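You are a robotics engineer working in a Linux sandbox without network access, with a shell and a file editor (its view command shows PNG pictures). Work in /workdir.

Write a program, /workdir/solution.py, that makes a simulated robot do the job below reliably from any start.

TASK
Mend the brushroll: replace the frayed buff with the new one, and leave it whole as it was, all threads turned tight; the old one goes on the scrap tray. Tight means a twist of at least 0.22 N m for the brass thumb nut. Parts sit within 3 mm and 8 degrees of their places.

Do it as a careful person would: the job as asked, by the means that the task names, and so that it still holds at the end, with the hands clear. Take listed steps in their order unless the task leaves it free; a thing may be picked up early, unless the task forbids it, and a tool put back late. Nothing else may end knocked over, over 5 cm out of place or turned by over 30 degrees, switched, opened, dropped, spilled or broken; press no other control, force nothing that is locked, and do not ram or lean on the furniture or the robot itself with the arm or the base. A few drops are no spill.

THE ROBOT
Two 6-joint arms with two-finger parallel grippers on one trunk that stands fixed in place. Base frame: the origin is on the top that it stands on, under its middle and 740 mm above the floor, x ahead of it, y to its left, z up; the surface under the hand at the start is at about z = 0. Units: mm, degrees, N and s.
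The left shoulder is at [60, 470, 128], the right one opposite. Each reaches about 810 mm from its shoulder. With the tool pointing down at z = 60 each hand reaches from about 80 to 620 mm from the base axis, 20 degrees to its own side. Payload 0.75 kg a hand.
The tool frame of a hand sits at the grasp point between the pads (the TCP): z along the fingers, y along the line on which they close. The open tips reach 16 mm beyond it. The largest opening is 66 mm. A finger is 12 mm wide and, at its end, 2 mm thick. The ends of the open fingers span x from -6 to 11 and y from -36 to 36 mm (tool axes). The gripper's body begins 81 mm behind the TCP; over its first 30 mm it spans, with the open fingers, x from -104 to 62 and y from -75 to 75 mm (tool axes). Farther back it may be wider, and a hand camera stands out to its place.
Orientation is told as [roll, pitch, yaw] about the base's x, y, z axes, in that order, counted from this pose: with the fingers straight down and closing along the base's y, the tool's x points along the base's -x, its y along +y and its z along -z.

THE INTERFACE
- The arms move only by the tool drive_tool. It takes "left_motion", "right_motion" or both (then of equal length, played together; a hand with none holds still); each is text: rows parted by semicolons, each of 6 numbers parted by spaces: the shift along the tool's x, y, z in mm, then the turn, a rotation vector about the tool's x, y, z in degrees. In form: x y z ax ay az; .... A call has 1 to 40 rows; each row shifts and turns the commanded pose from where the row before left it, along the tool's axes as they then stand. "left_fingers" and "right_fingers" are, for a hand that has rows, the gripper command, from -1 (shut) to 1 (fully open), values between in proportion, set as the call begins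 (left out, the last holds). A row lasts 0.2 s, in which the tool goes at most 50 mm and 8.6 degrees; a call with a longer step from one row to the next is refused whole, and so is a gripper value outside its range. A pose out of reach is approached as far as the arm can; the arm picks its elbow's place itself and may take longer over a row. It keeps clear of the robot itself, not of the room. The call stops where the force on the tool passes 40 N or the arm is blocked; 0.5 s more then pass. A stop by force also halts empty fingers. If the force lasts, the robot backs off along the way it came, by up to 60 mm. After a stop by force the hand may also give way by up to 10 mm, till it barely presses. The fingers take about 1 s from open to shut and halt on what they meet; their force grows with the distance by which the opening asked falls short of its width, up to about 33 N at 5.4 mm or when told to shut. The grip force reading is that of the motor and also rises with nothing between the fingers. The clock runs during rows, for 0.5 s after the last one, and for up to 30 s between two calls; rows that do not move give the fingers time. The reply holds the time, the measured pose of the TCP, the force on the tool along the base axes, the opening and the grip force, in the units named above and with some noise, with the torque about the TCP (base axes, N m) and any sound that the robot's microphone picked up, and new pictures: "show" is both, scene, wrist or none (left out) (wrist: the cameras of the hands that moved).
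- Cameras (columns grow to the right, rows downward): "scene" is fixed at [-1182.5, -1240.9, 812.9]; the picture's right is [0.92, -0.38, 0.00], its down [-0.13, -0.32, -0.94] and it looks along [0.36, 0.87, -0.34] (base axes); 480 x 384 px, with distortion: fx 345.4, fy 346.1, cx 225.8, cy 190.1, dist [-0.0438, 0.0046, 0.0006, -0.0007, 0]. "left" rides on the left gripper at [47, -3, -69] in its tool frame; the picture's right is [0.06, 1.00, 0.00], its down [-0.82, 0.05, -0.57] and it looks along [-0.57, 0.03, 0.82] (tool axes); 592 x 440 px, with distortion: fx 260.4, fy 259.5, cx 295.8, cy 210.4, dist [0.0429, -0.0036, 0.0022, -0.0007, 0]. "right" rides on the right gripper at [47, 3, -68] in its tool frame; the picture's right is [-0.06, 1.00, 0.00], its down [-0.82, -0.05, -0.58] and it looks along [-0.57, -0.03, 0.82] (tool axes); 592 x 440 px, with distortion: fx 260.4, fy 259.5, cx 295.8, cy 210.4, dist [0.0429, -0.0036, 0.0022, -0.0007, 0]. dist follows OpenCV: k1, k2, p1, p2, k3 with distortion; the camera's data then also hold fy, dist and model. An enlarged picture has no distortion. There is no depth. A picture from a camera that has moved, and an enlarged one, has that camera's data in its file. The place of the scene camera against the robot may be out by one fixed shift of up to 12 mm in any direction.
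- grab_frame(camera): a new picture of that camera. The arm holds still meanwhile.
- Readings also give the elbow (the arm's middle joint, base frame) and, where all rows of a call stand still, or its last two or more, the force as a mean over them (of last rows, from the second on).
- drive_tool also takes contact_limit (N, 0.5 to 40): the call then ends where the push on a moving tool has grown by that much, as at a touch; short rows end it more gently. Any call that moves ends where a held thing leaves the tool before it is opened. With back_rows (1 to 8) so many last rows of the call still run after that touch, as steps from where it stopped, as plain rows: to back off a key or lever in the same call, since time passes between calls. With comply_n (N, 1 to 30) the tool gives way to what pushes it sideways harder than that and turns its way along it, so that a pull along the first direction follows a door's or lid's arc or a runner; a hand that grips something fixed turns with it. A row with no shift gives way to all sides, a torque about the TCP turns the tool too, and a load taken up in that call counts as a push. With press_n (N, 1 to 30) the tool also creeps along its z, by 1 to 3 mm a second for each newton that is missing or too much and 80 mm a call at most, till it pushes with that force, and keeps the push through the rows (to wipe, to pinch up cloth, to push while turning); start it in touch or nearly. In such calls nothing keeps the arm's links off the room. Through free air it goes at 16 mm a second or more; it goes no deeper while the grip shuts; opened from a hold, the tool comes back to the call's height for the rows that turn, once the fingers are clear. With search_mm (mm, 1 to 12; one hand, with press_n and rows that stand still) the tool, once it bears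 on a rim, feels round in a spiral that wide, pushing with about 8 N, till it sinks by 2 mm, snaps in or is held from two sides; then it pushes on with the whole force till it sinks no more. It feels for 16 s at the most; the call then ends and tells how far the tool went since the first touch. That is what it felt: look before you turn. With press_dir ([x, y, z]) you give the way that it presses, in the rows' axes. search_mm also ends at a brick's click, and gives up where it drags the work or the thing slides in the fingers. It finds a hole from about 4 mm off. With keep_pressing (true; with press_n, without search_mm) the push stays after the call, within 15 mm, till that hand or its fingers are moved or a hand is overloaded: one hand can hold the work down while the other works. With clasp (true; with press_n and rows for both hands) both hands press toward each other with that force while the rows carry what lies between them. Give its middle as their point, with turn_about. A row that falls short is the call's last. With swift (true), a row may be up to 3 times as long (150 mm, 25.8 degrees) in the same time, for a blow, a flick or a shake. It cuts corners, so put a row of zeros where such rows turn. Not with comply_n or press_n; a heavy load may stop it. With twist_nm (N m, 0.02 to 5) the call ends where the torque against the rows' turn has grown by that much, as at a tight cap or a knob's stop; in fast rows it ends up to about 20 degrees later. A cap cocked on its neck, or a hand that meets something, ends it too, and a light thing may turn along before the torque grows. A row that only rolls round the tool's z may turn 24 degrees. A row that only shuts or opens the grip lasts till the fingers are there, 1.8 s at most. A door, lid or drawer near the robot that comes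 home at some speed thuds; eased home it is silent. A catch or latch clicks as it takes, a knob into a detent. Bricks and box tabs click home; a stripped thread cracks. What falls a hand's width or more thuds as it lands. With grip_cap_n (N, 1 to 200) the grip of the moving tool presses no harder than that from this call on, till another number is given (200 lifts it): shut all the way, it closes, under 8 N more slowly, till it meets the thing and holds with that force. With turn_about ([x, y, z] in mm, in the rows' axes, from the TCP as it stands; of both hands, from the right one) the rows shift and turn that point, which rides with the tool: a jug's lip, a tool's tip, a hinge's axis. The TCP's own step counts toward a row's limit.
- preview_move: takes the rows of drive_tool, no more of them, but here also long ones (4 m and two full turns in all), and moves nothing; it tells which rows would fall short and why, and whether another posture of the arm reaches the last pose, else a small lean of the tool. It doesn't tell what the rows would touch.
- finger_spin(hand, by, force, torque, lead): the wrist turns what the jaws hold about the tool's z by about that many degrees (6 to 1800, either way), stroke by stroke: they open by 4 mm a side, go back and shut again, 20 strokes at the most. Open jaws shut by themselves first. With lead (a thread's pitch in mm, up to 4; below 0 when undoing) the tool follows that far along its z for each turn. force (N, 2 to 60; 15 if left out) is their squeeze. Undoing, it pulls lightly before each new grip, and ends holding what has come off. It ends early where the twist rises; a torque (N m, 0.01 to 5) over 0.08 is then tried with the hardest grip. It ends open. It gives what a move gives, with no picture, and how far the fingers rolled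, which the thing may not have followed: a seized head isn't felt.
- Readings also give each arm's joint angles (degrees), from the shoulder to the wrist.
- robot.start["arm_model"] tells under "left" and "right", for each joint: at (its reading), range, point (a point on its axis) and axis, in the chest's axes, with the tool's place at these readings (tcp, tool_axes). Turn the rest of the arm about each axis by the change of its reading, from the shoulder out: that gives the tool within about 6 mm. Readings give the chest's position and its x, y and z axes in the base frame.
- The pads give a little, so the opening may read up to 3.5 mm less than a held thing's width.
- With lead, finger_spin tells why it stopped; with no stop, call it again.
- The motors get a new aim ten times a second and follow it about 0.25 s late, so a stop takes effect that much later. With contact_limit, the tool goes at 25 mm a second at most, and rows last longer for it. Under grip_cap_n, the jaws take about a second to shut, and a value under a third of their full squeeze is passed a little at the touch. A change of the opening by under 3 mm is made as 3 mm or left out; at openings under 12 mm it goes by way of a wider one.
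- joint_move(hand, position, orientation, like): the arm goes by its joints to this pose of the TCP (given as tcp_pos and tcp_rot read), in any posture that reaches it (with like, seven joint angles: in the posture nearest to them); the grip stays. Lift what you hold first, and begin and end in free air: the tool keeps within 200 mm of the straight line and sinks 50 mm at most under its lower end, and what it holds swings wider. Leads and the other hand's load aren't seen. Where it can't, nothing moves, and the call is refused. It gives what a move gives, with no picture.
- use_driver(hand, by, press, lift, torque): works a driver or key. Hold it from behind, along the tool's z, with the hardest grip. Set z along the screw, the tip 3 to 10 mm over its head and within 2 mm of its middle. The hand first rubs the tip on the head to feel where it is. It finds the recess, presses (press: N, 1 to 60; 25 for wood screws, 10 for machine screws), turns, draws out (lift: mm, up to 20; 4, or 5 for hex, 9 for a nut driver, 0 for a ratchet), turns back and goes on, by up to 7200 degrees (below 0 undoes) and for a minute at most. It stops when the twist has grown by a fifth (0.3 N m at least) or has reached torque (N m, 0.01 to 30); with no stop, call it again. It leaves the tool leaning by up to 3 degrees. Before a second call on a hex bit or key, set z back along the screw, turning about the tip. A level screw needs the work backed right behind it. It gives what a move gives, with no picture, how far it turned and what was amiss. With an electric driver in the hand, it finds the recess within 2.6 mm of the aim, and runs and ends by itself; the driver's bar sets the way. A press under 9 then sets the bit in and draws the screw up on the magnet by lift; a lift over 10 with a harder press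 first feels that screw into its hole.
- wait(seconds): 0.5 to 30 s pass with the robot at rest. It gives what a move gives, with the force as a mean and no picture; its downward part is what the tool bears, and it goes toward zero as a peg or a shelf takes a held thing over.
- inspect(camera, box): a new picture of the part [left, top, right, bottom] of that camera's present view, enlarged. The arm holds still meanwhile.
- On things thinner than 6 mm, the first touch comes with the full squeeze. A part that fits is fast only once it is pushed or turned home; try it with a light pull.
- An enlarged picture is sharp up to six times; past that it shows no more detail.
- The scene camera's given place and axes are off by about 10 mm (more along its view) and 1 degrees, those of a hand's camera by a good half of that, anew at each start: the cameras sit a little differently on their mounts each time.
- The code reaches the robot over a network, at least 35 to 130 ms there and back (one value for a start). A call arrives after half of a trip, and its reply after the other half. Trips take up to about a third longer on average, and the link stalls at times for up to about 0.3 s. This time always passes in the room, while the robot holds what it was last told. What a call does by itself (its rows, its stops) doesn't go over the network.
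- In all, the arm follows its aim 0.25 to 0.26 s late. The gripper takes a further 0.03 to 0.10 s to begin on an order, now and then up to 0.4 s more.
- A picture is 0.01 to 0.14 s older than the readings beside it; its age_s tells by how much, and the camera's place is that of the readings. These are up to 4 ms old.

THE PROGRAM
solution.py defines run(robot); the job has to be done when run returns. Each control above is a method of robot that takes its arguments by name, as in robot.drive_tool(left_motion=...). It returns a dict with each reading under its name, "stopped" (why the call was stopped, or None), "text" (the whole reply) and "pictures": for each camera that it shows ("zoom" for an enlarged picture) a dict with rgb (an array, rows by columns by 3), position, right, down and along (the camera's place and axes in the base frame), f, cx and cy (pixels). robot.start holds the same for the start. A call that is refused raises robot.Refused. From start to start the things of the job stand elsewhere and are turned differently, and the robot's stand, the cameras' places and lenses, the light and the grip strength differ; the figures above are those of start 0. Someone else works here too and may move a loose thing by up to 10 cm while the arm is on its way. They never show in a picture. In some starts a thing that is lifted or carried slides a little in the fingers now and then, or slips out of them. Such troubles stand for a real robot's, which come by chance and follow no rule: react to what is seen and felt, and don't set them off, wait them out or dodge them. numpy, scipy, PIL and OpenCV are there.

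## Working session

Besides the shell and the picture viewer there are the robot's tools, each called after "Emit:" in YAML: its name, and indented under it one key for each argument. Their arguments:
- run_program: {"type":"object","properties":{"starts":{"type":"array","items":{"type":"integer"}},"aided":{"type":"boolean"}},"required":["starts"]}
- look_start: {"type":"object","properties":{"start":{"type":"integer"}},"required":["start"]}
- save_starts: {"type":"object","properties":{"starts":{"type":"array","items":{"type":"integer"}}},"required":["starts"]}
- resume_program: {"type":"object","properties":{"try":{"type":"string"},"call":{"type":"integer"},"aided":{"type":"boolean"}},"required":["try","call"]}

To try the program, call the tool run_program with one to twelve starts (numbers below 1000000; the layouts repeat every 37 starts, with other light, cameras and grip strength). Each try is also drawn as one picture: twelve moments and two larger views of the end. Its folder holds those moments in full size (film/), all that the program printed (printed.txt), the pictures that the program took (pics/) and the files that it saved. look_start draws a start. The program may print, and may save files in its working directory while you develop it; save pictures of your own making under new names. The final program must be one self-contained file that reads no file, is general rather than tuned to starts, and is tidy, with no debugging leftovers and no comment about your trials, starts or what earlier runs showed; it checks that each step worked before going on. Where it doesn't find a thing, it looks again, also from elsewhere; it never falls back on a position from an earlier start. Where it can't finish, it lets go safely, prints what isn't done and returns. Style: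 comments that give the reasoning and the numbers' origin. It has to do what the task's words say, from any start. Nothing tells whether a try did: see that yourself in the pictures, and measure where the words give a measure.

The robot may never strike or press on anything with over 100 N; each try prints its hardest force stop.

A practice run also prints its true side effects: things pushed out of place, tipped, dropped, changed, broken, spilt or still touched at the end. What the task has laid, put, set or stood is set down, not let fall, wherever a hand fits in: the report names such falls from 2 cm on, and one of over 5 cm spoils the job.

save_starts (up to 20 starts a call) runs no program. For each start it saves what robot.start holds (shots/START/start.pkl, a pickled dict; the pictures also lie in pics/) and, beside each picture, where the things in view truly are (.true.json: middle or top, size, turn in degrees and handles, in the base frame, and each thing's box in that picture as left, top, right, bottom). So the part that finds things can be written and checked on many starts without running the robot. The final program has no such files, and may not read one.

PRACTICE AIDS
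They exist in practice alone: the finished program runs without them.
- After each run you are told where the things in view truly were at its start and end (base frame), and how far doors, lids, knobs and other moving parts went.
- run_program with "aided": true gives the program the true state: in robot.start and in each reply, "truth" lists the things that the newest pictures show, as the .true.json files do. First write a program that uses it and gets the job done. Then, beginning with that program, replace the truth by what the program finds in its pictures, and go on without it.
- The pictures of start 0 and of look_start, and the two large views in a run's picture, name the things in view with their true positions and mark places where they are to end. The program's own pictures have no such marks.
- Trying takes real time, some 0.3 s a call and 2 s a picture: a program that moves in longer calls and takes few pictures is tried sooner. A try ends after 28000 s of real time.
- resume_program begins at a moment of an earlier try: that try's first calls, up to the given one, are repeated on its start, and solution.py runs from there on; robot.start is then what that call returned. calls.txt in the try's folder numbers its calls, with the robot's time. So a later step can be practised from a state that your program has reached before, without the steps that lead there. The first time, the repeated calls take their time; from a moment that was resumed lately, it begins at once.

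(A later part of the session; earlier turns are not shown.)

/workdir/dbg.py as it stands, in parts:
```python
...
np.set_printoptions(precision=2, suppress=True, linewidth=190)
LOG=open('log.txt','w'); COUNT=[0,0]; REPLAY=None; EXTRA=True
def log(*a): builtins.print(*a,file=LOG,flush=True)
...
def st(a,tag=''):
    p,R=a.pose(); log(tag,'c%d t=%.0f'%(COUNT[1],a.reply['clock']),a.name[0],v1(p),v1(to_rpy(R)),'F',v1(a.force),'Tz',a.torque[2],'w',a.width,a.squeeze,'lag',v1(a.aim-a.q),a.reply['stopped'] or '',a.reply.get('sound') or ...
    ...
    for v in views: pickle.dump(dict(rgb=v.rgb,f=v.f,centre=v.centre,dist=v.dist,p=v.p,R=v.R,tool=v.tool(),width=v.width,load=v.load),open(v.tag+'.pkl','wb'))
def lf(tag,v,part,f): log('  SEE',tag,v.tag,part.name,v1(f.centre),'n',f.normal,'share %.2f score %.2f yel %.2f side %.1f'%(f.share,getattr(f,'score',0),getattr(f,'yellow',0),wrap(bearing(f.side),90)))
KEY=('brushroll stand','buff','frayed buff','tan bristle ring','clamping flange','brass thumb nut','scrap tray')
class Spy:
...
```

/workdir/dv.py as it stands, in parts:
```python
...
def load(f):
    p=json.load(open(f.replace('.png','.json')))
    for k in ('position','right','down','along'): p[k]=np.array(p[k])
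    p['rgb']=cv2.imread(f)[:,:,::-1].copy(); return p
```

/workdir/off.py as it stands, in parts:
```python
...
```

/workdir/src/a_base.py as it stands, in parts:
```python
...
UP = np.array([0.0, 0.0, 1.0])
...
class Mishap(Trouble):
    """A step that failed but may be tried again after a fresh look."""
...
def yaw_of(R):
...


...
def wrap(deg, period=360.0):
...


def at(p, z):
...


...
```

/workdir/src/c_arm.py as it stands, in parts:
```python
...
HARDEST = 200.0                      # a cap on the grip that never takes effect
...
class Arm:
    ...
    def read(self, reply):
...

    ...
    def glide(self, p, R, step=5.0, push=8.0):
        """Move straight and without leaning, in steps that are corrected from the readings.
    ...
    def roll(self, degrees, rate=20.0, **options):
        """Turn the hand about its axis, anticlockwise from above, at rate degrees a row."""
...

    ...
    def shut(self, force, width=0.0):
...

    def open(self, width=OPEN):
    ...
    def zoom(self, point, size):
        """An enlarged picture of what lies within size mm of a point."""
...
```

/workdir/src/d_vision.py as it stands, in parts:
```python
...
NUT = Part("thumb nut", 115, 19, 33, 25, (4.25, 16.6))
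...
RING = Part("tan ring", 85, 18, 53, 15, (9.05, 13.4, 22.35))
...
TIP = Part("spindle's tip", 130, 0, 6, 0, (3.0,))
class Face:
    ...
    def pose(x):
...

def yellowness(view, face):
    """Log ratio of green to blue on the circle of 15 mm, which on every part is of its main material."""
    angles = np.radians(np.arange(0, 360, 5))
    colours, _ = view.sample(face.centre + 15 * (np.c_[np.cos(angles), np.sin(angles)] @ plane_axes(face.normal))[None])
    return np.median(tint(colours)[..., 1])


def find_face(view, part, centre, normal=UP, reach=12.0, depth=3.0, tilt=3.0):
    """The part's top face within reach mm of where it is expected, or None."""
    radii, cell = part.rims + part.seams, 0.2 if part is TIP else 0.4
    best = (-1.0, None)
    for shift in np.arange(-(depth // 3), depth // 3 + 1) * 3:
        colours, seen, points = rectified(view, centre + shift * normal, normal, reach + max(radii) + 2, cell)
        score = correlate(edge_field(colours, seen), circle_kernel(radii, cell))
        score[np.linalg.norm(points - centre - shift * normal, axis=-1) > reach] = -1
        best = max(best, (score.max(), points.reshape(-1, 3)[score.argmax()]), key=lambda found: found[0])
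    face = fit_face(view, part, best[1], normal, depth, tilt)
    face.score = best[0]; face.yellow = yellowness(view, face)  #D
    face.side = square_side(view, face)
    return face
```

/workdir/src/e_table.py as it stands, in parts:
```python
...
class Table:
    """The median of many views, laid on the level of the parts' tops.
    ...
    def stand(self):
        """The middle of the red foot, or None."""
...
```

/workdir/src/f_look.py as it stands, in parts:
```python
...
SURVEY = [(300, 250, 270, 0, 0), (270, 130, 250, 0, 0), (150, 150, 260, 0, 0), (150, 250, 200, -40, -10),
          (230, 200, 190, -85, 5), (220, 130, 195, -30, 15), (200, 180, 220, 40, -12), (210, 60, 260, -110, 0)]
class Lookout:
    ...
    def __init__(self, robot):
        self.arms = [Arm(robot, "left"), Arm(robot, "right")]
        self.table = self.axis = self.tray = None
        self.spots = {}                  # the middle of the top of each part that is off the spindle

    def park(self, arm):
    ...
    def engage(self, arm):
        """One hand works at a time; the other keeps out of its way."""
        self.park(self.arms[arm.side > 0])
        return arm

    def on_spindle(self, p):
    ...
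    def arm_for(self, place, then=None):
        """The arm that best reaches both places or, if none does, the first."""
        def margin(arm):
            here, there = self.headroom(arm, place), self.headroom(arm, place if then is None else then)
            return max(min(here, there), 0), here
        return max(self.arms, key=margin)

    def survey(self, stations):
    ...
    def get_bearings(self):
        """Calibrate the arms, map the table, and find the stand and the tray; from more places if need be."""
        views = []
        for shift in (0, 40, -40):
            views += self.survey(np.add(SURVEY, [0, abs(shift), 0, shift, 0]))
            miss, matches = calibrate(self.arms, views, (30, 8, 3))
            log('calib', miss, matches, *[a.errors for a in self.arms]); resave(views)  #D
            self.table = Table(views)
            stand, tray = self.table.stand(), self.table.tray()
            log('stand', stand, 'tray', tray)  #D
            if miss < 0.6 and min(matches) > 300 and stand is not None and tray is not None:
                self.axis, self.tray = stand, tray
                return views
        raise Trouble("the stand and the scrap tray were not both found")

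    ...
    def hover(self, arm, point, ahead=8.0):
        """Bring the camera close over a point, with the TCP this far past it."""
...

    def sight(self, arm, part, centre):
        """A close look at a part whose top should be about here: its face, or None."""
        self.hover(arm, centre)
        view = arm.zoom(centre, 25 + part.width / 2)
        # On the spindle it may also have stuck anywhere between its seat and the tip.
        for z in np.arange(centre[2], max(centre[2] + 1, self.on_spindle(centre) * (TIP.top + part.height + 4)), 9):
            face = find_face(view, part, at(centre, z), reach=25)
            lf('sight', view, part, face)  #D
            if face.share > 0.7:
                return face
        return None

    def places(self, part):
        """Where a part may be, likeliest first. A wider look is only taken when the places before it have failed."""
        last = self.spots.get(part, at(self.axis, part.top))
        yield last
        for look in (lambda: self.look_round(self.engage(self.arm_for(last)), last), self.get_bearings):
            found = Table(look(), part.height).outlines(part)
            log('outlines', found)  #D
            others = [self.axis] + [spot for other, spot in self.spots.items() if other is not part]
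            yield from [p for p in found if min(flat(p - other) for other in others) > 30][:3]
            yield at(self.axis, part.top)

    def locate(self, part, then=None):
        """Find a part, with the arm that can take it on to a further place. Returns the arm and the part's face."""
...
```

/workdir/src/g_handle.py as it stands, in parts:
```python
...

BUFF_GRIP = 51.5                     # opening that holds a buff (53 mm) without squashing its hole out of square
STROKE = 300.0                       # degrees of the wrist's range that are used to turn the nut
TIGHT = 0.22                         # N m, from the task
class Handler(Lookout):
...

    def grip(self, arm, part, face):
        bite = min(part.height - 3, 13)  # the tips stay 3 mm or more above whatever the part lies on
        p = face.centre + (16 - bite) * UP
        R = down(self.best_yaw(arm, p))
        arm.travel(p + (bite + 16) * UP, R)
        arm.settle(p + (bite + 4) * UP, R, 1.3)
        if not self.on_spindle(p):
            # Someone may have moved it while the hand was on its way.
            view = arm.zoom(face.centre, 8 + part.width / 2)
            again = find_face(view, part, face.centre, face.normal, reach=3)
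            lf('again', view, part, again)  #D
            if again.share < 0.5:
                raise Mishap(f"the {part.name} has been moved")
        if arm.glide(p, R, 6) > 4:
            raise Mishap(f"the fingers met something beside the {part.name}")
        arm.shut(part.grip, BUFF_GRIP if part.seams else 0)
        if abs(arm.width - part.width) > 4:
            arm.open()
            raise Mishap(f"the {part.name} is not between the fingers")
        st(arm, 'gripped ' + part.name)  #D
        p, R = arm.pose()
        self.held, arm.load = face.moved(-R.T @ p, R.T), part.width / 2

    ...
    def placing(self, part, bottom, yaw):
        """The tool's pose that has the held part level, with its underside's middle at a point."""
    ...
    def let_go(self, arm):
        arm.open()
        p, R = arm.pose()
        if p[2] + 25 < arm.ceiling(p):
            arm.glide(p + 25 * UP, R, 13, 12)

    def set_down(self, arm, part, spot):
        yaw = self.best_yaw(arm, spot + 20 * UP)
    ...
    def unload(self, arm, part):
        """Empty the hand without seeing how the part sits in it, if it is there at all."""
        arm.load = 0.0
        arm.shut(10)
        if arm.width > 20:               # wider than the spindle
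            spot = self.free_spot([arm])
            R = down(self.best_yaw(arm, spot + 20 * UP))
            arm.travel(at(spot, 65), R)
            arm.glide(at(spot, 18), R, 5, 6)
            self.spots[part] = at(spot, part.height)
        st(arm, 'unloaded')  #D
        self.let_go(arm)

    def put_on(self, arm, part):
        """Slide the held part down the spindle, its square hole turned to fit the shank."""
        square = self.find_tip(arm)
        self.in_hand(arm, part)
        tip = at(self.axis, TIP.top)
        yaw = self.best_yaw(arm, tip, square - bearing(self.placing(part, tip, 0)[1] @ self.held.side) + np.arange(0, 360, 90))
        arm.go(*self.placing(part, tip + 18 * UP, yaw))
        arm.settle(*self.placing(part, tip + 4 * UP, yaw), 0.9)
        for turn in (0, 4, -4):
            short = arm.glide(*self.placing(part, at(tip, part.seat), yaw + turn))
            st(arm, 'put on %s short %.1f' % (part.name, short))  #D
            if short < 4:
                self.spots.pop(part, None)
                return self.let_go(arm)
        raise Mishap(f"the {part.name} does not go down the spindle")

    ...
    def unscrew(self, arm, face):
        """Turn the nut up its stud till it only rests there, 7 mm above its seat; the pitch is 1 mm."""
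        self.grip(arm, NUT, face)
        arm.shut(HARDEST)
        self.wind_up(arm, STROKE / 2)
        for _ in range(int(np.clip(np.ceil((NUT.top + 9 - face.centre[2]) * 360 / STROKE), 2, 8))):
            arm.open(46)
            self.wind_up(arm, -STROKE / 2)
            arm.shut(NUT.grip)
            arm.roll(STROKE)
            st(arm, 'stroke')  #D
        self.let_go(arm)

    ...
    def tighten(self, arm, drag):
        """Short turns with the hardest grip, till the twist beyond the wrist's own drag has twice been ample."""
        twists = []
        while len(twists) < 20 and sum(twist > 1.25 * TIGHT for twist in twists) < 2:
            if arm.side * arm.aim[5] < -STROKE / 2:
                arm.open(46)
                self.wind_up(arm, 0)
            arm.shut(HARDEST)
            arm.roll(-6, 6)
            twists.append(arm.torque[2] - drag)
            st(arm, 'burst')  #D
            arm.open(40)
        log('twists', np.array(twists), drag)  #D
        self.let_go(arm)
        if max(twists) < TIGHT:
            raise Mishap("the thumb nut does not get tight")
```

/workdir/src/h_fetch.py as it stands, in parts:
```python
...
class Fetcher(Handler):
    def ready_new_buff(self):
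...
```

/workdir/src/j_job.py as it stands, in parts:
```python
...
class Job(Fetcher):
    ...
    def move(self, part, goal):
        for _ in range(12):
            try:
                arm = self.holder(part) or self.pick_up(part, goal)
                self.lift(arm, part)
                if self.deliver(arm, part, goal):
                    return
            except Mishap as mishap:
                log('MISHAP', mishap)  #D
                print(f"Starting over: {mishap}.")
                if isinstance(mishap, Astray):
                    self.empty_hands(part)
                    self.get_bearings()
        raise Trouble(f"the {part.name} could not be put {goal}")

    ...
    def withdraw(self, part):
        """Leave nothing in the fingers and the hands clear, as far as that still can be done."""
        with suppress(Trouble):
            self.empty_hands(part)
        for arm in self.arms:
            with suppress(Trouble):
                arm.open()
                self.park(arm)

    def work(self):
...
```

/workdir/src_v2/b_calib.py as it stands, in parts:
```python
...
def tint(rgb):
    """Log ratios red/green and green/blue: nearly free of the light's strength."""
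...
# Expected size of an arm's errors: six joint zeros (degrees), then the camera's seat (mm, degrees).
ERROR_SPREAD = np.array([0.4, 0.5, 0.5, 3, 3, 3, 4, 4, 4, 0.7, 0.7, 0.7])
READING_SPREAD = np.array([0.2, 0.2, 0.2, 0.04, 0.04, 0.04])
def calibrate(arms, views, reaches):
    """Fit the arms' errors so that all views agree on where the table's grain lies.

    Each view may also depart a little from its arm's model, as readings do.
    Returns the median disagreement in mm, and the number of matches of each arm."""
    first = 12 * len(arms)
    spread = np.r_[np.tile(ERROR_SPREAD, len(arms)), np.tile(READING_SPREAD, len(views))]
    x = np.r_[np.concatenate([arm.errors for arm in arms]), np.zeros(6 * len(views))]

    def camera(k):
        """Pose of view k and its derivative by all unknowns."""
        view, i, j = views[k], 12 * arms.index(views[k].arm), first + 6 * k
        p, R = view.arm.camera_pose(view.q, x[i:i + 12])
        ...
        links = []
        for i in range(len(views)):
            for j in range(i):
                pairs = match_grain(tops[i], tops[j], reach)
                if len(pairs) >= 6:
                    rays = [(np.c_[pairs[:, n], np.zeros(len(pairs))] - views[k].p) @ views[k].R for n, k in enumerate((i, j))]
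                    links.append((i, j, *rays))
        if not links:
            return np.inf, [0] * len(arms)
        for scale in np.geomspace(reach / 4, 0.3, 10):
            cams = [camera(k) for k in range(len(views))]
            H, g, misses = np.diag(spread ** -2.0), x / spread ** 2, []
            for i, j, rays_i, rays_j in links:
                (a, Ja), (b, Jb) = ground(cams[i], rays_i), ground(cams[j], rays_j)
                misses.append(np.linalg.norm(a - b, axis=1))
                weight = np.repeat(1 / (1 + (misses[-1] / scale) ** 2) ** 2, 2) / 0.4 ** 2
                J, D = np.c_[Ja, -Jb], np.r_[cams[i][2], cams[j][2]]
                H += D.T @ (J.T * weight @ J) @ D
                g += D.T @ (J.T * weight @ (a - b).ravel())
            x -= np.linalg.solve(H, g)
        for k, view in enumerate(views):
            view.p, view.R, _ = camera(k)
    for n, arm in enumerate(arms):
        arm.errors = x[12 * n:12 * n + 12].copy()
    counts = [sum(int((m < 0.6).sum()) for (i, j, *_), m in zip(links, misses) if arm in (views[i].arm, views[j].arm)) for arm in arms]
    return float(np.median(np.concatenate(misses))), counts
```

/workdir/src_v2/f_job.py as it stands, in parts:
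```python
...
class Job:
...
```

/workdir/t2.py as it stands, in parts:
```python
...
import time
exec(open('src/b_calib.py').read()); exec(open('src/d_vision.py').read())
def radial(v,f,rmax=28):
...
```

```bash
cd /workdir && for s in 1 3 5 7 10 13 15 17 18; do echo == $s $(grep -m1 'TRUE brushroll' runs/033_start$s/log.txt | awk '{print $(NF-1)}'); ./lg 033_start$s 'glide\|TEXT' | tac | grep -m1 -B60 -A3 'STOPPED.*torque' | tac | grep 'TRUE brass\|TRUE brushroll\|burst\|STOP' | sed 's/\.0\b//g; s/,//g; s/TRUE brass thumb nut \[[^]]*\]/nut/;s/TRUE brushroll stand \[[^]]*\]/stand/; s/ F \[.*Tz/ Tz/; s/ c[0-9]* t=[0-9]* [lr] \[[^]]*\] \[[^ ]* [^ ]* / /; s/stopped in.*//; s/burst/b/' | cut -c1-50 | tr '\n' ';' ; echo; done
```

```text
== 1 -106.0
 nut 119 0; nut -92 0;STOPPED 12] Tz -0.15 w 32.6 9.1 ; nut -97 0;b 7.2] Tz 0.09 w 32.3 31.4 ; nut -102 0;b 1.4] Tz 0.11 w 32.3 32.7 ; nut -106 0;b -3.9] Tz 0.56 w 32.3 32.7 ; nut -108 0;b -9.9] Tz 0.55 w 32.6 32.9 ;
== 3 -70.0
 nut -180 0; nut -44 0;STOPPED -2.5] Tz -0.09 w 32.9 10.7 ; nut -48 0;b -6.9] Tz 0.2 w 32.2 31.7 ; nut -49 0; nut -53 0;b -12] Tz 0.55 w 32.2 33.1 ;b -18.1] Tz 0.45 w 32.7 32.9 ;
== 5 -108.0
 stand -109 0; nut -93 0;STOPPED -141] Tz -0.06 w 32.9 8.5 ; nut -97 0;b -144.9] Tz 0.33 w 32.2 28.9 ; nut -102 0;b -151.4] Tz 0.3 w 32.2 30.3 ; nut -106 0;b -156.5] Tz 0.58 w 32.4 29.6 ; nut -107 0; nut -108 0;b -162.9] Tz 0.46 w 32.9 29.7 ;
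== 7 -46.0
 nut -163 0; nut -23 0;STOPPED -12.7] Tz -0.08 w 32.8 9.7 ; nut -28 0;b -16.8] Tz 0.46 w 32.2 31 ; nut -33 0;b -22.8] Tz 0.63 w 32.2 33.2 ;
== 10 -162.0
 nut 75 0; nut -140 0;STOPPED -125.6] Tz -0.17 w 32.7 8.4 ; nut -145 0;b -130.4] Tz 0.37 w 32.1 28 ; nut -151 0;b -136.8] Tz 0.12 w 32.1 29.6 ; nut -156 0;b -142.6] Tz 0.16 w 32.1 29 ; nut -161 0;b -148.8] Tz 0.15 w 32.4 29.4 ; nut -167 0;b -154.2] Tz 0.38 w 32.4 29.3 ;
== 13 -87.0
 nut 147 0; nut 148 0; nut -58 0;STOPPED 14] Tz -0.07 w 33 9.1 ; nut -63 0;b 9.4] Tz 0.19 w 32.3 27.6 ; nut -68 0;b 3.9] Tz 0.54 w 32.5 28.9 ; nut -73 0;b -2.6] Tz 0.07 w 32.6 29.1 ; nut -74 0; nut -78 0;b -8] Tz 0.43 w 32.6 29.2 ;
== 15 -82.0
 nut 164 0; nut -51 0;STOPPED -127.6] Tz -0.13 w 32.7 9.7 ; nut -56 0;b -132.3] Tz 0.33 w 32.2 31.7 ; nut -60 0;b -137.9] Tz 0.47 w 32.2 32.5 ; nut -63 0;b -143.9] Tz 0.46 w 32.4 33.1 ;
== 17 -89.0
 nut -94 0; nut -96 0;STOPPED -173.8] Tz -0.08 w 33.1 8.9 ; nut -101 0;b -178.4] Tz 0.24 w 32.1 31.4 ;b 176.4] Tz 0.55 w 32.7 32.9 ; nut -106 0;b 170.2] Tz 0.4 w 32.9 32.9 ;
== 18 -90.0
 nut -169 0; nut -68 0;STOPPED -174.8] Tz -0.09 w 32.9 8 ;b -178.9] Tz 0.47 w 32.7 31.9 ;b 174.7] Tz 0.18 w 32.7 32.5 ;b 168.8] Tz 0.25 w 32.4 33.2 ; stand -91 0; nut -69 0;b 162.9] Tz 0.33 w 32.1 32.8 ; stand -95 0; nut -72 0;b 156.7] Tz 0.44 w 32.1 32.7 ;
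```

```bash
cd /workdir && grep -l finger_spin e*.py; grep -h -i "spin\|rolled" runs/0[01]*/log.txt runs/02[0-2]*/log.txt runs/0[01]*/printed.txt 2>/dev/null | grep -v "spindle" | cut -c1-260 | head -12; grep -h "heard" runs/033*/log.txt | sed 's/c[0-9]*//' | sort | uniq -c; cat e12.py | head -40; ./lg 022_start4 'glide\|stroke' | tail -45 | sed 's/\.0\b//g; s/,//g; s/ F \[.*Tz/ Tz/; s/ c[0-9]* t=[0-9]* [lr] \[[^]]*\] \[[^ ]* [^ ]* / /;s/TRUE brass thumb nut \[[^]]*\]/nut/' | cut -c1-60 | tr '\n' ';'
```

```text
e5.py
spin t=128.4 right [235.2   -7.89 124.54] [ 0.33 -1.02 34.93] F [-0.4  0.8  0.4] T [0.   0.   0.06] w 66.0 0.1 lag [ 0.43 -2.01 -0.93  0.97  2.74 14.47] it turns too hard, or the strokes slip, at about 0.69 N m
fingers rolled: -202.0
spin t=198.2 right [232.89  -9.2  152.38] [ -1.88   0.03 139.49] F [-0.8 -4.  -1. ] T [ 0.03 -0.04 -0.05] w 66.0 0.0 lag [  0.07  -0.38   1.73   1.41  -0.81 118.66] the force on the tool changed by as much as was asked; the commanded pose is now the measured o
fingers rolled: -192.0
spin t=202.6 right [232.52  -9.58 153.86] [ -1.27   0.31 139.48] F [-1.4 -4.5 -1.8] T [ 0.01 -0.03  0.  ] w 0.0 26.4 lag [  0.02  -0.78   2.67   1.47  -2.02 118.6 ] the jaws are shut, and hold nothing
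fingers rolled: 0.0
      1       TEXT  heard: thud
REPLAY=('019_start4',389)
def run(robot):
    robot=Spy(robot); j=Job(robot); j.work(); a=j.arms[1]; log('=====',COUNT)
    a.roll(-150-a.side*a.aim[5]); st(a,'first')
    a.play([a.q+a.lags.mean(0)]); a.open(46); st(a,'open'); p,R=a.pose(); a.glide(at(p,139),R)
    for k in range(10):
        a.roll(150-a.side*a.aim[5],23); a.shut(10)
        s=a.roll(-300,10,twist_nm=0.15); st(a,'run %d'%k)
        if s: break
        a.open(46)
    a.shut(200); st(a,'hard')
    log('#####')
    def burst(d,rate):
        a.roll(d,rate); t=a.torque[2]; w=a.width; a.play([a.aim]); t2=a.torque[2]; a.open(40)
        log(d,rate,t,t2,w,v1(a.pose()[0]),robot.last['brass thumb nut'][1]-robot.last['brushroll stand'][1],robot.last['brushroll stand'])
        a.roll(wrap(robot.last['brass thumb nut'][1]-yaw_of(a.pose()[1])-ph,30)+1e-3); a.shut(200)
    ph=-67-3.6
    for k in range(8): burst(-6,6)
    for k in range(6): burst(-10,10)
    for k in range(4): burst(-10,2)
    for k in range(12): burst(10,10)
-6 6 0.43 0.22 32.3 [190.7 -91 137.5] 5 ([193 -90 65] -89 0);-6 6 0.44 0.37 32.6 [191.6 -91.5 137.3] 5 ([193 -90 65] -89 ;-10 10 0.19 0.17 31.6 [190.9 -90.5 137.4] 5 ([193 -90 65] -8;-10 10 0.23 0.23 32 [191.7 -90.9 137.3] 5 ([193 -90 65] -89 ; nut -85 0;-10 10 0.07 0.06 32 [191.3 -90.4 137.3] 4 ([193 -90 65] -89 ;-10 10 0.24 0.16 31.6 [191.7 -91 137.1] 4 ([193 -90 65] -89 ;-10 10 0.12 0.06 32.3 [191.4 -90.7 137.3] 4 ([193 -90 65] -8;-10 10 0.17 0.17 31.6 [191.3 -90.5 137.2] 4 ([193 -90 65] -8;-10 2 0.22 0.15 32 [191.8 -90.7 137.3] 4 ([193 -90 65] -89 0;-10 2 0.22 0.21 32 [191.8 -90.9 137.3] 4 ([193 -90 65] -89 0;-10 2 0.15 0.14 32.3 [191.1 -90.7 137.3] 4 ([193 -90 65] -89; TRUE clamping flange [193 -91 109] -90 0; TRUE clamping flange [193 -90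 109] -90 0;-10 2 0.24 0.21 32 [191.8 -90.9 137.1] 4 ([193 -90 65] -89 0; nut -76 0;10 10 -0.1 -0.07 32.3 [193.1 -91.3 136.7] 13 ([193 -90 65] -; nut -70 0;10 10 -0.28 -0.24 32.3 [193.1 -91.3 136.7] 19 ([193 -90 65] ; nut -62 0; nut -61 0;10 10 -0.14 -0.16 32.3 [193 -91.7 136.9] 28 ([193 -90 65] -8; nut -62 0; nut -53 0; nut -52 0;10 10 -0.08 -0.11 32.3 [193.4 -91.9 136.8] 37 ([193 -90 65] ; nut -43 0;10 10 -0.05 -0.09 32.3 [193.8 -91.9 136.7] 46 ([193 -90 65] ; nut -34 0;10 10 -0.04 -0.07 32.3 [194.2 -91.6 136.6] 55 ([193 -90 65] ; nut -25 0;10 10 -0.06 -0.05 32.3 [194.1 -91.9 136.6] 64 ([193 -90 65] ; nut -16 0; nut -15 0;10 10 -0.09 -0.06 32.3 [194.3 -91.6 136.6] 74 ([193 -90 65] ; TRUE clamping flange [193 -91 109] -90 0; nut -6 0;10 10 -0.06 -0.06 32.3 [194.3 -91.8 136.6] 83 ([193 -90 65] ; nut 3 0; nut 4 0;10 10 -0.06 -0.08 32.3 [194 -92.5 136.6] 93 ([193 -90 65] -8; nut 13 0;10 10 -0.06 -0.09 32.3 [194.4 -92.1 136.7] 102 ([193 -90 65]; nut 22 0;10 10 -0.06 -0.04 32.3 [194.5 -92.5 136.5] 111 ([193 -90 65];
```

```bash
cd /workdir && python - <<'E'
import re,glob,collections,numpy as np
D=collections.defaultdict(list)
for f in glob.glob('runs/033*/log.txt'):
    for l in open(f):
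        m=re.match(r'\s*SEE (\S+) v(\d+) (.*?) \[(.*?)\].*share ([\d.]+).*yel (\S+)',l)
        if m and float(m[5])>0.45 and 'start8' not in f: D[m[3],m[1],float(m[4].split()[2])>50].append((float(m[5]),float(m[6]),float(m[4].split()[2])))
for k in sorted(D): v=np.array(D[k]); print(k,len(v),'share',np.sort(v[:,0])[:3],'yel',v[:,1].min(),v[:,1].max(),'z',v[:,2].min(),v[:,2].max())
E
echo == 7; ./mh 033_start7 'not go on' 12 6 'TRUE\|stroke\|TEXT' | cut -c1-125;  echo == 15; ./mh 033_start15 'not go down' 19 4 'TRUE\|stroke\|TEXT'| cut -c1-125; echo == 18; ./mh 033_start18 'not where' 2 1 'TRUE\|stroke\|TEXT\|glide'| cut -c1-125; grep "SEE tip" runs/033_start18/log.txt | cut -c1-110
```

```text
('flange', 'again', False) 11 share [1. 1. 1.] yel -0.03 0.1 z 11.1 12.9
('flange', 'hand', False) 22 share [0.93 0.93 0.94] yel -0.07 0.09 z 4.0 8.2
('flange', 'sight', False) 12 share [1. 1. 1.] yel -0.0 0.07 z 11.3 13.4
('flange', 'sight', True) 22 share [0.97 0.97 0.97] yel -0.04 0.11 z 114.2 116.0
('frayed buff', 'again', False) 4 share [0.97 0.97 0.98] yel 0.09 0.16 z 17.9 18.3
('frayed buff', 'hand', False) 19 share [0.81 0.83 0.84] yel 0.03 0.2 z 0.3 5.8
('frayed buff', 'sight', False) 15 share [0.94 0.96 0.97] yel 0.03 0.22 z 17.7 23.7
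('frayed buff', 'sight', True) 11 share [0.87 0.88 0.88] yel 0.07 0.22 z 85.0 85.9
('new buff', 'again', False) 14 share [0.99 0.99 0.99] yel 0.05 0.19 z 16.3 19.3
('new buff', 'again', True) 1 share [0.89] yel 0.15 0.15 z 84.6 84.6
('new buff', 'hand', False) 23 share [0.93 0.98 0.98] yel 0.06 0.2 z 0.3 12.4
('new buff', 'sight', False) 15 share [0.94 0.95 0.95] yel 0.04 0.11 z 16.2 19.1
('new buff', 'sight', True) 13 share [0.9  0.91 0.92] yel 0.03 0.14 z 84.3 86.7
("spindle's tip", 'tip', True) 53 share [0.68 0.94 1.  ] yel 0.0 0.83 z 130.0 130.0
('tan ring', 'again', False) 11 share [0.98 0.98 0.99] yel 0.62 0.77 z 16.4 20.1
('tan ring', 'hand', False) 24 share [0.84 0.96 0.96] yel 0.6 0.77 z -1.8 4.2
('tan ring', 'sight', False) 11 share [0.97 0.98 0.99] yel 0.63 0.76 z 17.4 21.0
('tan ring', 'sight', True) 22 share [0.9 0.9 0.9] yel 0.66 0.79 z 102.8 104.8
('thumb nut', 'again', False) 11 share [0.99 0.99 1.  ] yel 0.82 1.26 z 17.8 20.5
('thumb nut', 'hand', False) 26 share [0.94 0.97 0.97] yel 1.0 1.39 z -0.5 4.5
('thumb nut', 'sight', False) 11 share [1. 1. 1.] yel 0.03 1.0 z 18.2 21.8
('thumb nut', 'sight', True) 37 share [0.88 0.89 0.89] yel 0.96 1.18 z 133.1 142.5
== 7
 glide c423 t=626 r [211 -211 28.7] [0 -0.2 59.8] F [-0.3 1.1 0.7] Tz -0.04 w 65.5 0.1 
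 glide c424 t=627 r [210.9 -210.4 23.7] [0 -0 59.8] F [0.4 -0.1 0.8] Tz -0.02 w 65.5 0 
gripped thumb nut c425 t=629 r [210.8 -210.7 23.3] [0.1 0.1 59.9] F [-1 0.1 1.5] Tz -0.06 w 32.2 22.8 
 glide c426 t=630 r [211.4 -209.8 30.9] [0.1 -0 59.9] F [-0.1 0.4 -3.8] Tz -0.03 w 32.2 22.7 
 glide c427 t=631 r [210.5 -210.7 42.2] [0.1 -0 59.8] F [-0.2 -0.7 -3.9] Tz -0.02 w 32.2 22.2 
 SEE tip v069 spindle's tip [296 -71.5 130] n [-0. -0. 1.] share 1.00 score 0.96 yel 0.06 side 44.5
 SEE hand v070 thumb nut [0.7 0.2 3.5] n [-0. 0.01 -1. ] share 0.97 score 0.80 yel 1.12 side 8.6
 settled 2 [0.19 0.14 0.71]
 glide c439 t=646 r [296.8 -70.9 153.4] [0.4 -0.1 59.3] F [1.1 2.3 0.3] Tz -0.01 w 32.2 22.9 
 glide c440 t=647 r [296.6 -70.9 152] [0.4 -0.2 59.3] F [1.6 2.6 4.1] Tz -0.03 w 32.2 23 
 glide c441 t=648 r [296.6 -71 151.9] [0.4 -0.4 59.3] F [1.9 0.4 7.2] Tz -0.02 w 32.2 22.8 
nut on short 9.5 c441 t=648 r [296.6 -71 151.9] [0.4 -0.4 59.3] F [1.9 0.4 7.2] Tz -0.02 w 32.2 22.8 
MISHAP the thumb nut does not go on the stud
 SEE hand v071 thumb nut [0.2 0.3 3.2] n [-0. 0.01 -1. ] share 0.98 score 0.81 yel 1.13 side 9.3
 glide c443 t=649 r [296.9 -70.3 158.2] [0.4 -0.5 59.3] F [-1.6 -2.4 -2.2] Tz -0.02 w 32.2 22.1 
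 glide c444 t=650 r [296.8 -70.1 159.6] [0.4 -0.5 59.3] F [-0.4 -1.8 -1.8] Tz 0.01 w 32.2 22.5 
 SEE tip v072 spindle's tip [295.9 -71.5 130] n [-0. 0. 1.] share 1.00 score 0.96 yel 0.05 side 44.5
 SEE hand v073 thumb nut [0.5 0.4 3.3] n [-0. 0.01 -1. ] share 0.97 score 0.80 yel 1.12 side 9.3
 settled 1 [-0.01 -0.14 -0.18]
== 15
 glide c343 t=551 l [109.3 239.2 27.7] [-0.2 -0 -78.2] F [-0.6 -1 1.2] Tz -0.03 w 66 0.1 
 glide c344 t=552 l [110.2 240.2 21.2] [0 -0.2 -77.6] F [0.7 0.2 1] Tz -0.03 w 66 0 
gripped tan ring c345 t=554 l [109.4 240.3 20.9] [0.1 -0.1 -77.2] F [0.1 -0.2 -0.1] Tz 0.06 w 52.2 12.8 
 glide c346 t=555 l [109.3 240.9 30.2] [0.2 -0 -77.2] F [0.3 0.3 -2.7] Tz -0.02 w 52.2 12.6 
 glide c347 t=556 l [109.6 240.9 39.2] [0.2 -0.1 -77.1] F [-0.4 0.7 -3.3] Tz 0.03 w 52.2 13.4 
 SEE tip v057 spindle's tip [266.9 72.7 130] n [0. 0. 1.] share 1.00 score 0.97 yel 0.12 side 6.3
 SEE hand v058 tan ring [-0.9 0.4 2.4] n [-0.01 0. -1. ] share 0.98 score 0.64 yel 0.77 side 21.4
 settled 3 [-0.55 0.9 0.5 ]
 glide c361 t=574 l [265.3 74.6 152.1] [0.2 -0.7 -62.2] F [0.4 -0.7 1] Tz -0.01 w 52.2 12.6 
 glide c362 t=575 l [265.5 74.5 147.5] [0.2 -0.7 -62.2] F [0 -0.7 1.3] Tz 0.01 w 52.2 12.5 
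 glide c363 t=576 l [265.4 74 140.2] [0.1 -0.9 -62.2] F [0.4 -1.1 0.5] Tz 0.02 w 52.2 12.9 
 glide c364 t=577 l [265.9 73.1 137.7] [0.1 -0.9 -62.2] F [0.4 -0.4 1.7] Tz 0.03 w 52.2 13.4 
 glide c365 t=578 l [266.6 72.3 133.5] [0.2 -0.9 -62.2] F [-0.7 0.9 4.4] Tz 0.02 w 52.2 13 
 glide c366 t=579 l [266.6 72.9 132.5] [0.2 -1.3 -62.2] F [-0.6 0.9 12.1] Tz 0.02 w 52.2 12.6 
put on tan ring short 27.1 c366 t=579 l [266.6 72.9 132.5] [0.2 -1.3 -62.2] F [-0.6 0.9 12.1] Tz 0.02 w 52.2 12.6 
 glide c367 t=580 l [266.4 73 132.3] [0.2 -1.3 -61.4] F [-1.3 1.2 10.2] Tz -0.09 w 52.2 12.3 
put on tan ring short 27 c367 t=580 l [266.4 73 132.3] [0.2 -1.3 -61.4] F [-1.3 1.2 10.2] Tz -0.09 w 52.2 12.3 
 glide c368 t=581 l [266.3 73.3 132.2] [0.2 -1.6 -62.1] F [-1.2 -0.1 10.8] Tz 0.1 w 52.2 13.1 
put on tan ring short 26.9 c368 t=581 l [266.3 73.3 132.2] [0.2 -1.6 -62.1] F [-1.2 -0.1 10.8] Tz 0.1 w 52.2 13.1 
MISHAP the tan ring does not go down the spindle
 SEE hand v059 tan ring [-0.8 0.3 2.1] n [-0.04 0. -1. ] share 0.99 score 0.66 yel 0.75 side 20.9
 glide c370 t=583 l [265.7 74 137.7] [0.2 -1.5 -62.1] F [0.3 -0.4 -1.5] Tz -0.02 w 52.2 12.5 
 glide c371 t=584 l [266 73.7 142.1] [0.2 -1.7 -62.2] F [-0.4 -0.4 -1.8] Tz -0.02 w 52.2 13.1 
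 glide c372 t=585 l [266.1 73.8 147.4] [0.2 -1.7 -62.1] F [-0.4 0.2 -2.3] Tz -0.01 w 52.2 13.5 
== 18
gripped new buff c330 t=531 r [296.8 11.8 87.7] [0.1 0.2 83.8] F [0.2 2.4 2.4] Tz 0.04 w 52.1 0.6 stopped in row 1 (right han
 SEE tip v054 spindle's tip [299.2 -0.8 130] n [ 0. -0. 1.] share 0.68 score 0.45 yel 0.05 side 6.3
MISHAP the spindle is not where it was
unloaded c344 t=550 r [163.9 -96.3 26.8] [-0.2 -0.1 84.8] F [0.6 -2.6 8.7] Tz 0.01 w 47.5 9 
  SEE tip v049 spindle's tip [304.6 -12.7 130.0] n [ 0. -0.  1.] share 1.00 score 0.79 yel 0.00 side -2.0
  SEE tip v054 spindle's tip [299.2 -0.8 130.0] n [ 0. -0.  1.] share 0.68 score 0.45 yel 0.05 side 6.3
  SEE tip v074 spindle's tip [318.9 0.9 130.0] n [-0. -0.  1.] share 1.00 score 0.91 yel 0.04 side 5.8
  SEE tip v079 spindle's tip [315.9 -4.4 130.0] n [ 0. -0.  1.] share 1.00 score 0.79 yel 0.09 side -0.5
  SEE tip v084 spindle's tip [318.3 1.4 130.0] n [-0. -0.  1.] share 1.00 score 0.86 yel 0.71 side 0.0
  SEE tip v089 spindle's tip [315.7 -4.1 130.0] n [-0. -0.  1.] share 1.00 score 0.70 yel 0.03 side -0.7
```

```bash
cd /workdir && ./lg 033_start18 'TRUE [^b]\|TRUE b[^u]\|stroke\|TEXT\|glide' | grep -A27 'SEE tip v049' | sed 's/\.0\b//g; s/,//g; s/stopped in.*//' | cut -c1-125; grep -H "thumb nut.*yel 0.0" runs/033*/log.txt | grep -v start8 | cut -c1-150;  grep -H "hand.*new buff.* 1[0-9].[0-9]\]" runs/033*/log.txt | cut -c1-150; grep -h calib runs/033_start18/log.txt; for s in 3 7 15 16 17 18 19; do ./lg 033_start$s 'TRUE\|stroke\|TEXT\|glide' | grep -B2 'load go' | grep -v MISHAP | sed 's/\.0\b//g; s/,//g; s/stopped in.*//; s/ F .*Tz [^ ]*//' | cut -c1-85; done
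```

```text
 SEE tip v049 spindle's tip [304.6 -12.7 130] n [ 0. -0. 1.] share 1.00 score 0.79 yel 0.00 side -2
 SEE hand v050 new buff [-0 0.1 1.5] n [-0. -0. -1.] share 0.99 score 0.88 yel 0.11 side 12.2
 TRUE buff [312 -9 159] -1 0
 TRUE buff [312 -10 159] -1 0
 TRUE buff [311 -13 155] 0 1
 TRUE buff [315 -8 142] 0 0
 TRUE buff [310 -11 155] 0 1
 TRUE buff [312 -8 143] -1 0
 settled 1 [0.47 0.4 0.28]
 TRUE buff [313 -7 137] -1 0
 TRUE buff [313 -7 132] -1 0
 TRUE buff [313 -7 126] -1 0
 TRUE buff [313 -7 123] -1 0
 TRUE buff [312 -7 121] -1 0
 TRUE buff [312 -8 116] -1 1
 TRUE buff [312 -8 110] -1 0
 TRUE buff [312 -8 105] 0 0
 TRUE buff [312 -8 104] 0 0
 TRUE buff [312 -8 103] 0 0
 TRUE buff [312 -8 93] 0 0
 TRUE buff [312 -8 90] 0 0
 TRUE buff [312 -8 86] 0 0
 TRUE buff [312 -8 79] 0 0
put on new buff short 2.4 c307 t=499 l [304.3 -13.1 88.9] [-0.1 -0.4 -79.8] F [0.4 -0.4 0.9] Tz 0.02 w 50.8 3.9 
 TRUE buff [312 -8 76] 0 0
 SEE sight v051 new buff [295.6 13.3 85.7] n [-0. 0. 1.] share 0.90 score 0.54 yel 0.03 side -1.2
 SEE sight v052 new buff [297.9 12.5 86.2] n [-0. -0. 1.] share 0.94 score 0.83 yel 0.09 side 0.8
 settled 1 [ 0.36 -0.34 -0.28]
runs/033_start13/log.txt:  SEE sight v072 thumb nut [90.5 -176.4 18.2] n [0.   0.01 1.  ] share 1.00 score 0.96 yel 0.03 side 14.0
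runs/033_start17/log.txt:  SEE hand v071 new buff [0.4 -0.2 12.4] n [-0.04 -0.09 -1.  ] share 0.98 score 0.70 yel 0.11 side 37.4
calib 0.15686913582100825 [2971, 3350] [ 0.32 -0.09  0.08  1.44  0.29 -2.3  -4.86  8.16  3.94 -0.38  0.05 -0.07] [-0.35 -0.68  0.08 10.27 -2.12 -1.09  1.83  4.65  3.87 -0.71  0.54 -0.17]
calib 0.1876615575177946 [4226, 5255] [-1.15 -0.74  0.94  1.4   0.23 -2.54 -4.88  8.55  4.62 -0.25 -0.03 -0.07] [-2.88 -1.15  0.74 10.24 -2.19 -1.31  1.91  4.26  4.79 -0.79  0.47 -0.18]
gripped frayed buff c182 t=307 r [172.2 -41.6 86.1] [-0.2 0.4 75.6] w 52 2.5 
STOPPED c197 t=325 r [211 -242.8 59.9] [0.6 0.5 56.9] w 51.8 1.9 
--
 SEE hand v050 new buff [0.4 0.2 1.8] n [-0.01 0. -1. ] share 1.00 score 0.88 yel 0.2
STOPPED c275 t=460 l [169.5 -42.4 149.4] [-0.2 1.7 -72.7] w 51.8 1 
gripped frayed buff c179 t=291 r [295.7 -72.8 87.4] [0 0.3 59.4] w 52.9 5.9 
STOPPED c180 t=293 r [295.9 -73.1 91.1] [0 0.4 59.4] w 51.5 2.1 
--
gripped new buff c260 t=433 l [360.2 30.5 21.2] [-0 -0 84.5] w 51.5 2.4 
STOPPED c261 t=434 l [359.5 31.6 21.2] [0.1 -0.2 84.5] w 51.5 1.7 
--
gripped new buff c291 t=477 r [164.4 -45.6 19] [-0.1 -0 76.1] w 52.4 5 
STOPPED c292 t=478 r [163.4 -47.7 23.8] [0 0.4 76.2] w 51.2 1.8 
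gripped new buff c291 t=488 l [284.5 191.5 21.6] [-0.1 0.1 79] w 51.4 5.1 
STOPPED c292 t=489 l [284.5 191.6 21.5] [-0.1 0.1 79] w 51.3 0.2 
gripped new buff c255 t=423 l [220.1 129.9 21.4] [-0.2 0.1 -74.7] w 51 4.6 
STOPPED c256 t=424 l [220.2 129.9 21.3] [-0.2 0.1 -74.7] w 50.2 2.7 
 settled 2 [-0.24 0.15 0.17]
STOPPED c368 t=640 l [167 -14.9 106.8] [-0.4 -0.4 -52.7] w 51.7 2.4 
gripped frayed buff c188 t=319 r [296.5 13.9 86.8] [0.1 -0 83.9] w 51 3.3 
STOPPED c189 t=319 r [296.4 13.7 86.8] [0.1 0.1 83.9] w 51 2.4 
--
gripped new buff c397 t=656 r [180.8 -100.6 18.7] [-0.1 0.1 51.9] w 51.6 4.9 
STOPPED c398 t=657 r [180 -103.2 18.6] [-0.4 0.7 51.9] w 51 2.8 
gripped frayed buff c181 t=312 l [247.1 60.3 87.5] [-0.1 0.2 -65.4] w 51.7 2.5 
STOPPED c182 t=313 l [247.2 60.3 87.5] [-0.1 0.2 -65.4] w 51.7 2.8 
--
gripped new buff c291 t=488 l [340.7 217.9 20.1] [-0 0.2 -82.4] w 51.7 1.6 
STOPPED c292 t=488 l [339.8 218.6 20.3] [-0.3 0.4 -82.5] w 51.7 1.9 
```

```bash
cd /workdir && cat > sub.py <<'E'
def sub(f,a,b,n=1):
    f='/workdir/'+f; s=open(f).read(); assert a in s,(f,a); open(f,'w').write(s.replace(a,b) if n==0 else s.replace(a,b,n))
E
cat > offcal.py <<'E'
from off import *
import off
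class Fake:
    Refused=KeyError
    def __init__(s,d): s.f=open(f'/workdir/runs/{d}/replies.pkl','rb'); s.start=pickle.load(s.f); s.truth={t['name']:t for t in s.start['truth']}
    def __getattr__(s,n): return lambda **k: pickle.load(s.f)
off.seen_by=lambda v:v; off.st=off.log
def surveyed(d):
    r=Fake(d); j=Job(r); return r,j,j.survey(SURVEY)
if __name__=='__main__':
  for d in sys.argv[1:]:
    r,j,views=surveyed(d); t=time.time(); res=calibrate(j.arms,views,(30,45,8,3)); t=time.time()-t
    tr=np.array(r.truth['brushroll stand']['centre'])
    print(d,'%.1fs'%t,res,j.arms[0].errors[:6],j.arms[1].errors[:6],(Table(views).stand()-tr)[:2])
E
python - <<'E'
from sub import *
sub('src/b_calib.py','''    counts = [sum(int((m < 0.6).sum()) for (i, j, *_), m in zip(links, misses) if arm in (views[i].arm, views[j].arm)) for arm in arms]
    return float(np.median(np.concatenate(misses))), counts''','''    shared = sum(int((m < 0.6).sum()) for (i, j, *_), m in zip(links, misses) if views[i].arm is not views[j].arm)
    return float(np.median(np.concatenate(misses))), shared''')
sub('src/b_calib.py','return np.inf, [0] * len(arms)','return np.inf, 0')
sub('src/b_calib.py','and the number of matches of each arm.','and the number of points on which the two arms agree.')
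sub('src/f_look.py','miss, matches = calibrate(self.arms, views, (30, 8, 3))','miss, shared = calibrate(self.arms, views, (30, 45, 8, 3))')
sub('src/f_look.py',"miss, matches,","miss, shared,")
sub('src/f_look.py','min(matches) > 300','shared > 60')
E
python offcal.py $(cd runs; ls -d 033*)
```

```text
033_start1 12.9s (0.17436885322978984, 2287) [-0.39 -0.39  0.4   3.15 -1.99  1.1 ] [-0.   -0.04  0.42 -1.96  1.51 -1.43] [-2. -3.]
033_start10 13.7s (0.14388522041657964, 3306) [ 0.3   0.04  0.18 -0.06 -1.88  1.97] [-0.61 -0.12 -0.09  1.19 -0.6   5.47] [ 5. -2.]
033_start13 16.1s (0.190745608344083, 3874) [ 0.69 -0.42  0.38 -2.15  1.84 -3.54] [-0.23 -0.72  0.08  1.38  1.81  1.97] [-8.  2.]
033_start15 15.5s (0.14864333808909566, 2367) [-0.27 -0.21  0.23  2.77 -1.3   0.74] [-1.15 -0.5   0.38  1.4   1.65  1.37] [ 0. -2.]
033_start16 13.5s (0.13461376861598387, 2657) [ 0.44  0.46 -0.23  0.29 -0.55  6.01] [ 0.71  0.89  0.22 -3.65  1.23  2.93] [-2. -2.]
033_start17 15.2s (0.13256867002377482, 5169) [-0.98 -0.5   0.43  2.62 -0.47  0.62] [ 0.56 -0.31  0.46 -1.04 -1.25 -2.34] [ 1. -1.]
033_start18 13.8s (0.18458459255349102, 3348) [-1.06 -0.81  1.02  1.39  0.16 -2.5 ] [-2.92 -1.34  1.   10.3  -2.27 -1.32] [-2.  6.]
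033_start19 14.1s (0.19488016293013885, 3598) [-0.82  0.05  0.68  1.15 -0.56 -0.15] [ 0.06 -0.14 -0.1   0.58 -1.23 -1.25] [2. 0.]
033_start3 15.3s (0.13162098039073739, 3288) [ 1.07  0.28  0.44 -3.27 -0.95  1.39] [-0.48 -0.05 -0.28  1.81 -0.02  1.09] [1. 3.]
033_start5 14.2s (0.1686082456012567, 2562) [ 1.12  0.12 -0.11 -2.32 -1.15 -0.62] [-0.85  0.01 -0.09  1.72  0.81 -2.16] [ 1. -1.]
033_start7 13.9s (0.18688605132971206, 2348) [ 1.07 -0.17 -0.08 -0.94 -1.55 -2.01] [-0.38 -0.13  0.11 -1.14  1.9  -0.07] [-4. -1.]
033_start8 17.7s (0.2508338301890719, 3094) [-0.69 -0.5   0.43  2.3  -1.24 -1.48] [-1.41 -0.47  0.31  4.1  -0.7   1.09] [1. 0.]
```

```bash
cd /workdir && python - <<'E'
from sub import *
sub('src/b_calib.py','[0.4, 0.5, 0.5, 3, 3, 3,','[0.8, 0.6, 0.6, 3, 3, 3,')
s=open('src/f_look.py').read(); i=s.index('    def sight('); k=s.index('    def places(')
s=s[:i]+'''    def sight(self, arm, part, centre):
        """Close looks at a part whose top should be about here: its face, or None."""
        threaded = self.on_spindle(centre)
        # On the spindle it may have stuck anywhere up to the tip. From above, the part under it then has
        # the same outline at another height; but yellow and grey parts take turns in the stack.
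        heights = np.arange(part.top, TIP.top + part.height + 4, 9) if threaded else [centre[2]]
        for ahead in (8, 45):            # from a second angle in case of glare
            self.hover(arm, centre, ahead)
            view = arm.zoom(centre, 25 + part.width / 2)
            for z in heights:
                face = find_face(view, part, at(centre, z), reach=25)
                lf('sight', view, part, face)  #D
                if face.share > 0.7 and (not threaded or is_yellow(view, face) == (part in (NUT, RING))):
                    return face
        return None

'''+s[k:]
open('src/f_look.py','w').write(s)
sub('src/d_vision.py','''def yellowness(view, face):
    """Log ratio of green to blue on the circle of 15 mm, which on every part is of its main material."""''','''def is_yellow(view, face):
    """By the log ratio of green to blue, 15 mm from the centre: brass and tan have over 0.6, steel and cloth under 0.25."""''')
sub('src/d_vision.py','return np.median(tint(colours)[..., 1])','return np.median(tint(colours)[..., 1]) > 0.42')
sub('src/d_vision.py','yellowness(view, face)  #D','is_yellow(view, face)  #D')
sub('dbg.py','yel %.2f','y%d')
sub('src/f_look.py','''        self.park(self.arms[arm.side > 0])
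''','''        self.park(self.arms[arm.side > 0])
        self.working = arm
''')
sub('src/f_look.py','self.table = self.axis = self.tray = None','self.working = self.table = self.axis = self.tray = None')
sub('src/f_look.py','''            return max(min(here, there), 0), here''','''            both = min(here, there)
            return (both + 15 * (arm is self.working) if both > 0 else 0), here''')
sub('src/f_look.py','''if none does, the first."""''','''if none does, the first. In a near tie the working arm goes on."""''')
sub('src/g_handle.py','BUFF_GRIP = 51.5','BUFF_GRIP = 51.0')
sub('src/g_handle.py','''        for turn in (0, 4, -4):
            short =''','''        for turn in (0, 5, -5, 0):
            if short is not None:        # it has caught on the shank's corners: wriggle it
                arm.roll(wrap(yaw + turn - yaw_of(arm.pose()[1])), 2)
            short =''')
sub('src/g_handle.py','''        for turn in (0, 5, -5, 0):
            if short is not None:        # it has caught on the shank's corners: wriggle it
                arm.roll(wrap(yaw + turn - yaw_of(arm.pose()[1])), 2)
            short = arm.glide(*self.placing(part, at(tip, part.seat), yaw + turn))
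            st(arm, 'put on %s short %.1f' % (part.name, short))  #D
            if short < 4:
                self.spots.pop(part, None)
                return self.let_go(arm)
''','''        for _ in range(3):
            short = arm.glide(*self.placing(part, at(tip, part.seat), yaw))
            st(arm, 'put on %s short %.1f' % (part.name, short))  #D
            if short < 4:
                self.spots.pop(part, None)
                return self.let_go(arm)
            for turn in (6, -12, 6):     # it has caught on the shank's corners: wriggle it
                arm.roll(turn, 3)
''')
sub('src/g_handle.py','''            arm.shut(10)
            if arm.roll(-STROKE, 10, twist_nm=0.15):''','''            self.shut_on(arm, NUT, 20)
            if arm.roll(-STROKE, 10, twist_nm=0.15):''')
sub('src/g_handle.py','''        arm.shut(part.grip, BUFF_GRIP if part.seams else 0)
        if abs(arm.width - part.width) > 4:
            arm.open()
            raise Mishap(f"the {part.name} is not between the fingers")
''','''        self.shut_on(arm, part, part.grip)
''')
sub('src/g_handle.py','''    def grip(self''','''    def shut_on(self, arm, part, force):
        arm.shut(force, BUFF_GRIP if part.seams else 0)
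        if abs(arm.width - part.width) > 4:
            self.let_go(arm)
            raise Mishap(f"the {part.name} is not between the fingers")

    def grip(self''')
sub('src/g_handle.py','''            arm.shut(NUT.grip)
''','''            self.shut_on(arm, NUT, NUT.grip)
''')
sub('src/g_handle.py','''            arm.shut(HARDEST)
            arm.roll(-6, 6)''','''            self.shut_on(arm, NUT, HARDEST)
            arm.roll(-6, 6)''')
sub('src/g_handle.py','while len(twists) < 20 and sum(twist > 1.25 * TIGHT for twist in twists) < 2:','while len(twists) < 14 and sum(twist > 1.5 * TIGHT for twist in twists) < 3:')
sub('src/g_handle.py','has twice been ample','has three times been ample')
sub('src/g_handle.py','if max(twists) < TIGHT:','if max(twists) < 1.15 * TIGHT:')
sub('src/g_handle.py','''        arm.open()
        p, R = arm.pose()
        if p[2] + 25''','''        arm.open(60)                     # no wider, so that the fingers stay off the tray's walls
        p, R = arm.pose()
        if p[2] + 25''')
sub('src/g_handle.py','''            arm.glide(p + 25 * UP, R, 13, 12)
''','''            arm.glide(p + 25 * UP, R, 13, 12)
        arm.open()
''')
sub('src/j_job.py','''                print(f"Starting over: {mishap}.")
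''','''                print(f"{mishap}.")  #D
''')
sub('dbg.py','EXTRA=True','EXTRA=False')
E
cat > e21.py <<'E'
def run(robot):
    robot=Spy(robot); j=Job(robot); j.get_bearings(); j.ready_new_buff(); j.locate(NUT)
E
python build.py e21.py; sed -n 98,105p runs/033_start8/calls.txt | cut -c1-100
```

```text
1238 lines
98 208.5 s drive_tool
99 211.3 s drive_tool
100 212.1 s drive_tool
101 213.7 s drive_tool
102 214.6 s drive_tool
103 215.6 s drive_tool
104 218.2 s drive_tool
105 218.3 s inspect
```

Emit:
resume_program:
  try: "033_start8"
  call: 103
  aided: true

```text
start 8: the program ran to its end; ended at 216 s after 0 calls; force stops 0; side effects: none; picture: runs/034_start8/film.png
truly, at the start (base frame, mm): brushroll stand middle [261.0, 62.0, 65.0], turned -11.0 degrees; black bristle ring middle [261.0, 62.0, 40.0], turned -11.0 degrees; black bristle ring middle [261.0, 62.0, 58.0], turned -11.0 degrees; buff middle [170.0, 107.0, 9.0], turned -38.0 degrees; tan bristle ring middle [261.0, 62.0, 94.0], turned -11.0 degrees; clamping flange middle [261.0, 62.0, 109.0], turned -11.0 degrees; brass thumb nut middle [261.0, 62.0, 124.0], turned -11.0 degrees; frayed buff middle [261.0, 62.0, 76.0], turned -11.0 degrees; scrap tray middle [242.0, -286.0, 12.0], turned -176.0 degrees; brushroll leaflet middle [522.0, 124.0, 133.0], turned -88.0 degrees; moose cut-out middle [230.0, 405.0, 41.0], turned -92.0 degrees; gift box leaflet middle [543.0, -330.0, 133.0], turned 88.0 degrees; forest cut-out middle [401.0, 421.0, 58.0], turned -92.0 degrees; fir cut-out middle [317.0, 454.0, 59.0], turned -92.0 degrees; shortbread middle [341.0, -477.0, 10.0], turned -7.0 degrees; green gift box right front ear middle [684.0, -105.0, 2.0], turned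 to -0.0 degrees (shut 90.0, open 0.0)
truly, at the end (base frame, mm): 
truly, parts that move: green gift box right front ear turns from 90 (shut) to 0 (open) degrees: -0 at the start, -0 to -0 on the way, -0 at the end
CRASH KeyError('left')
```

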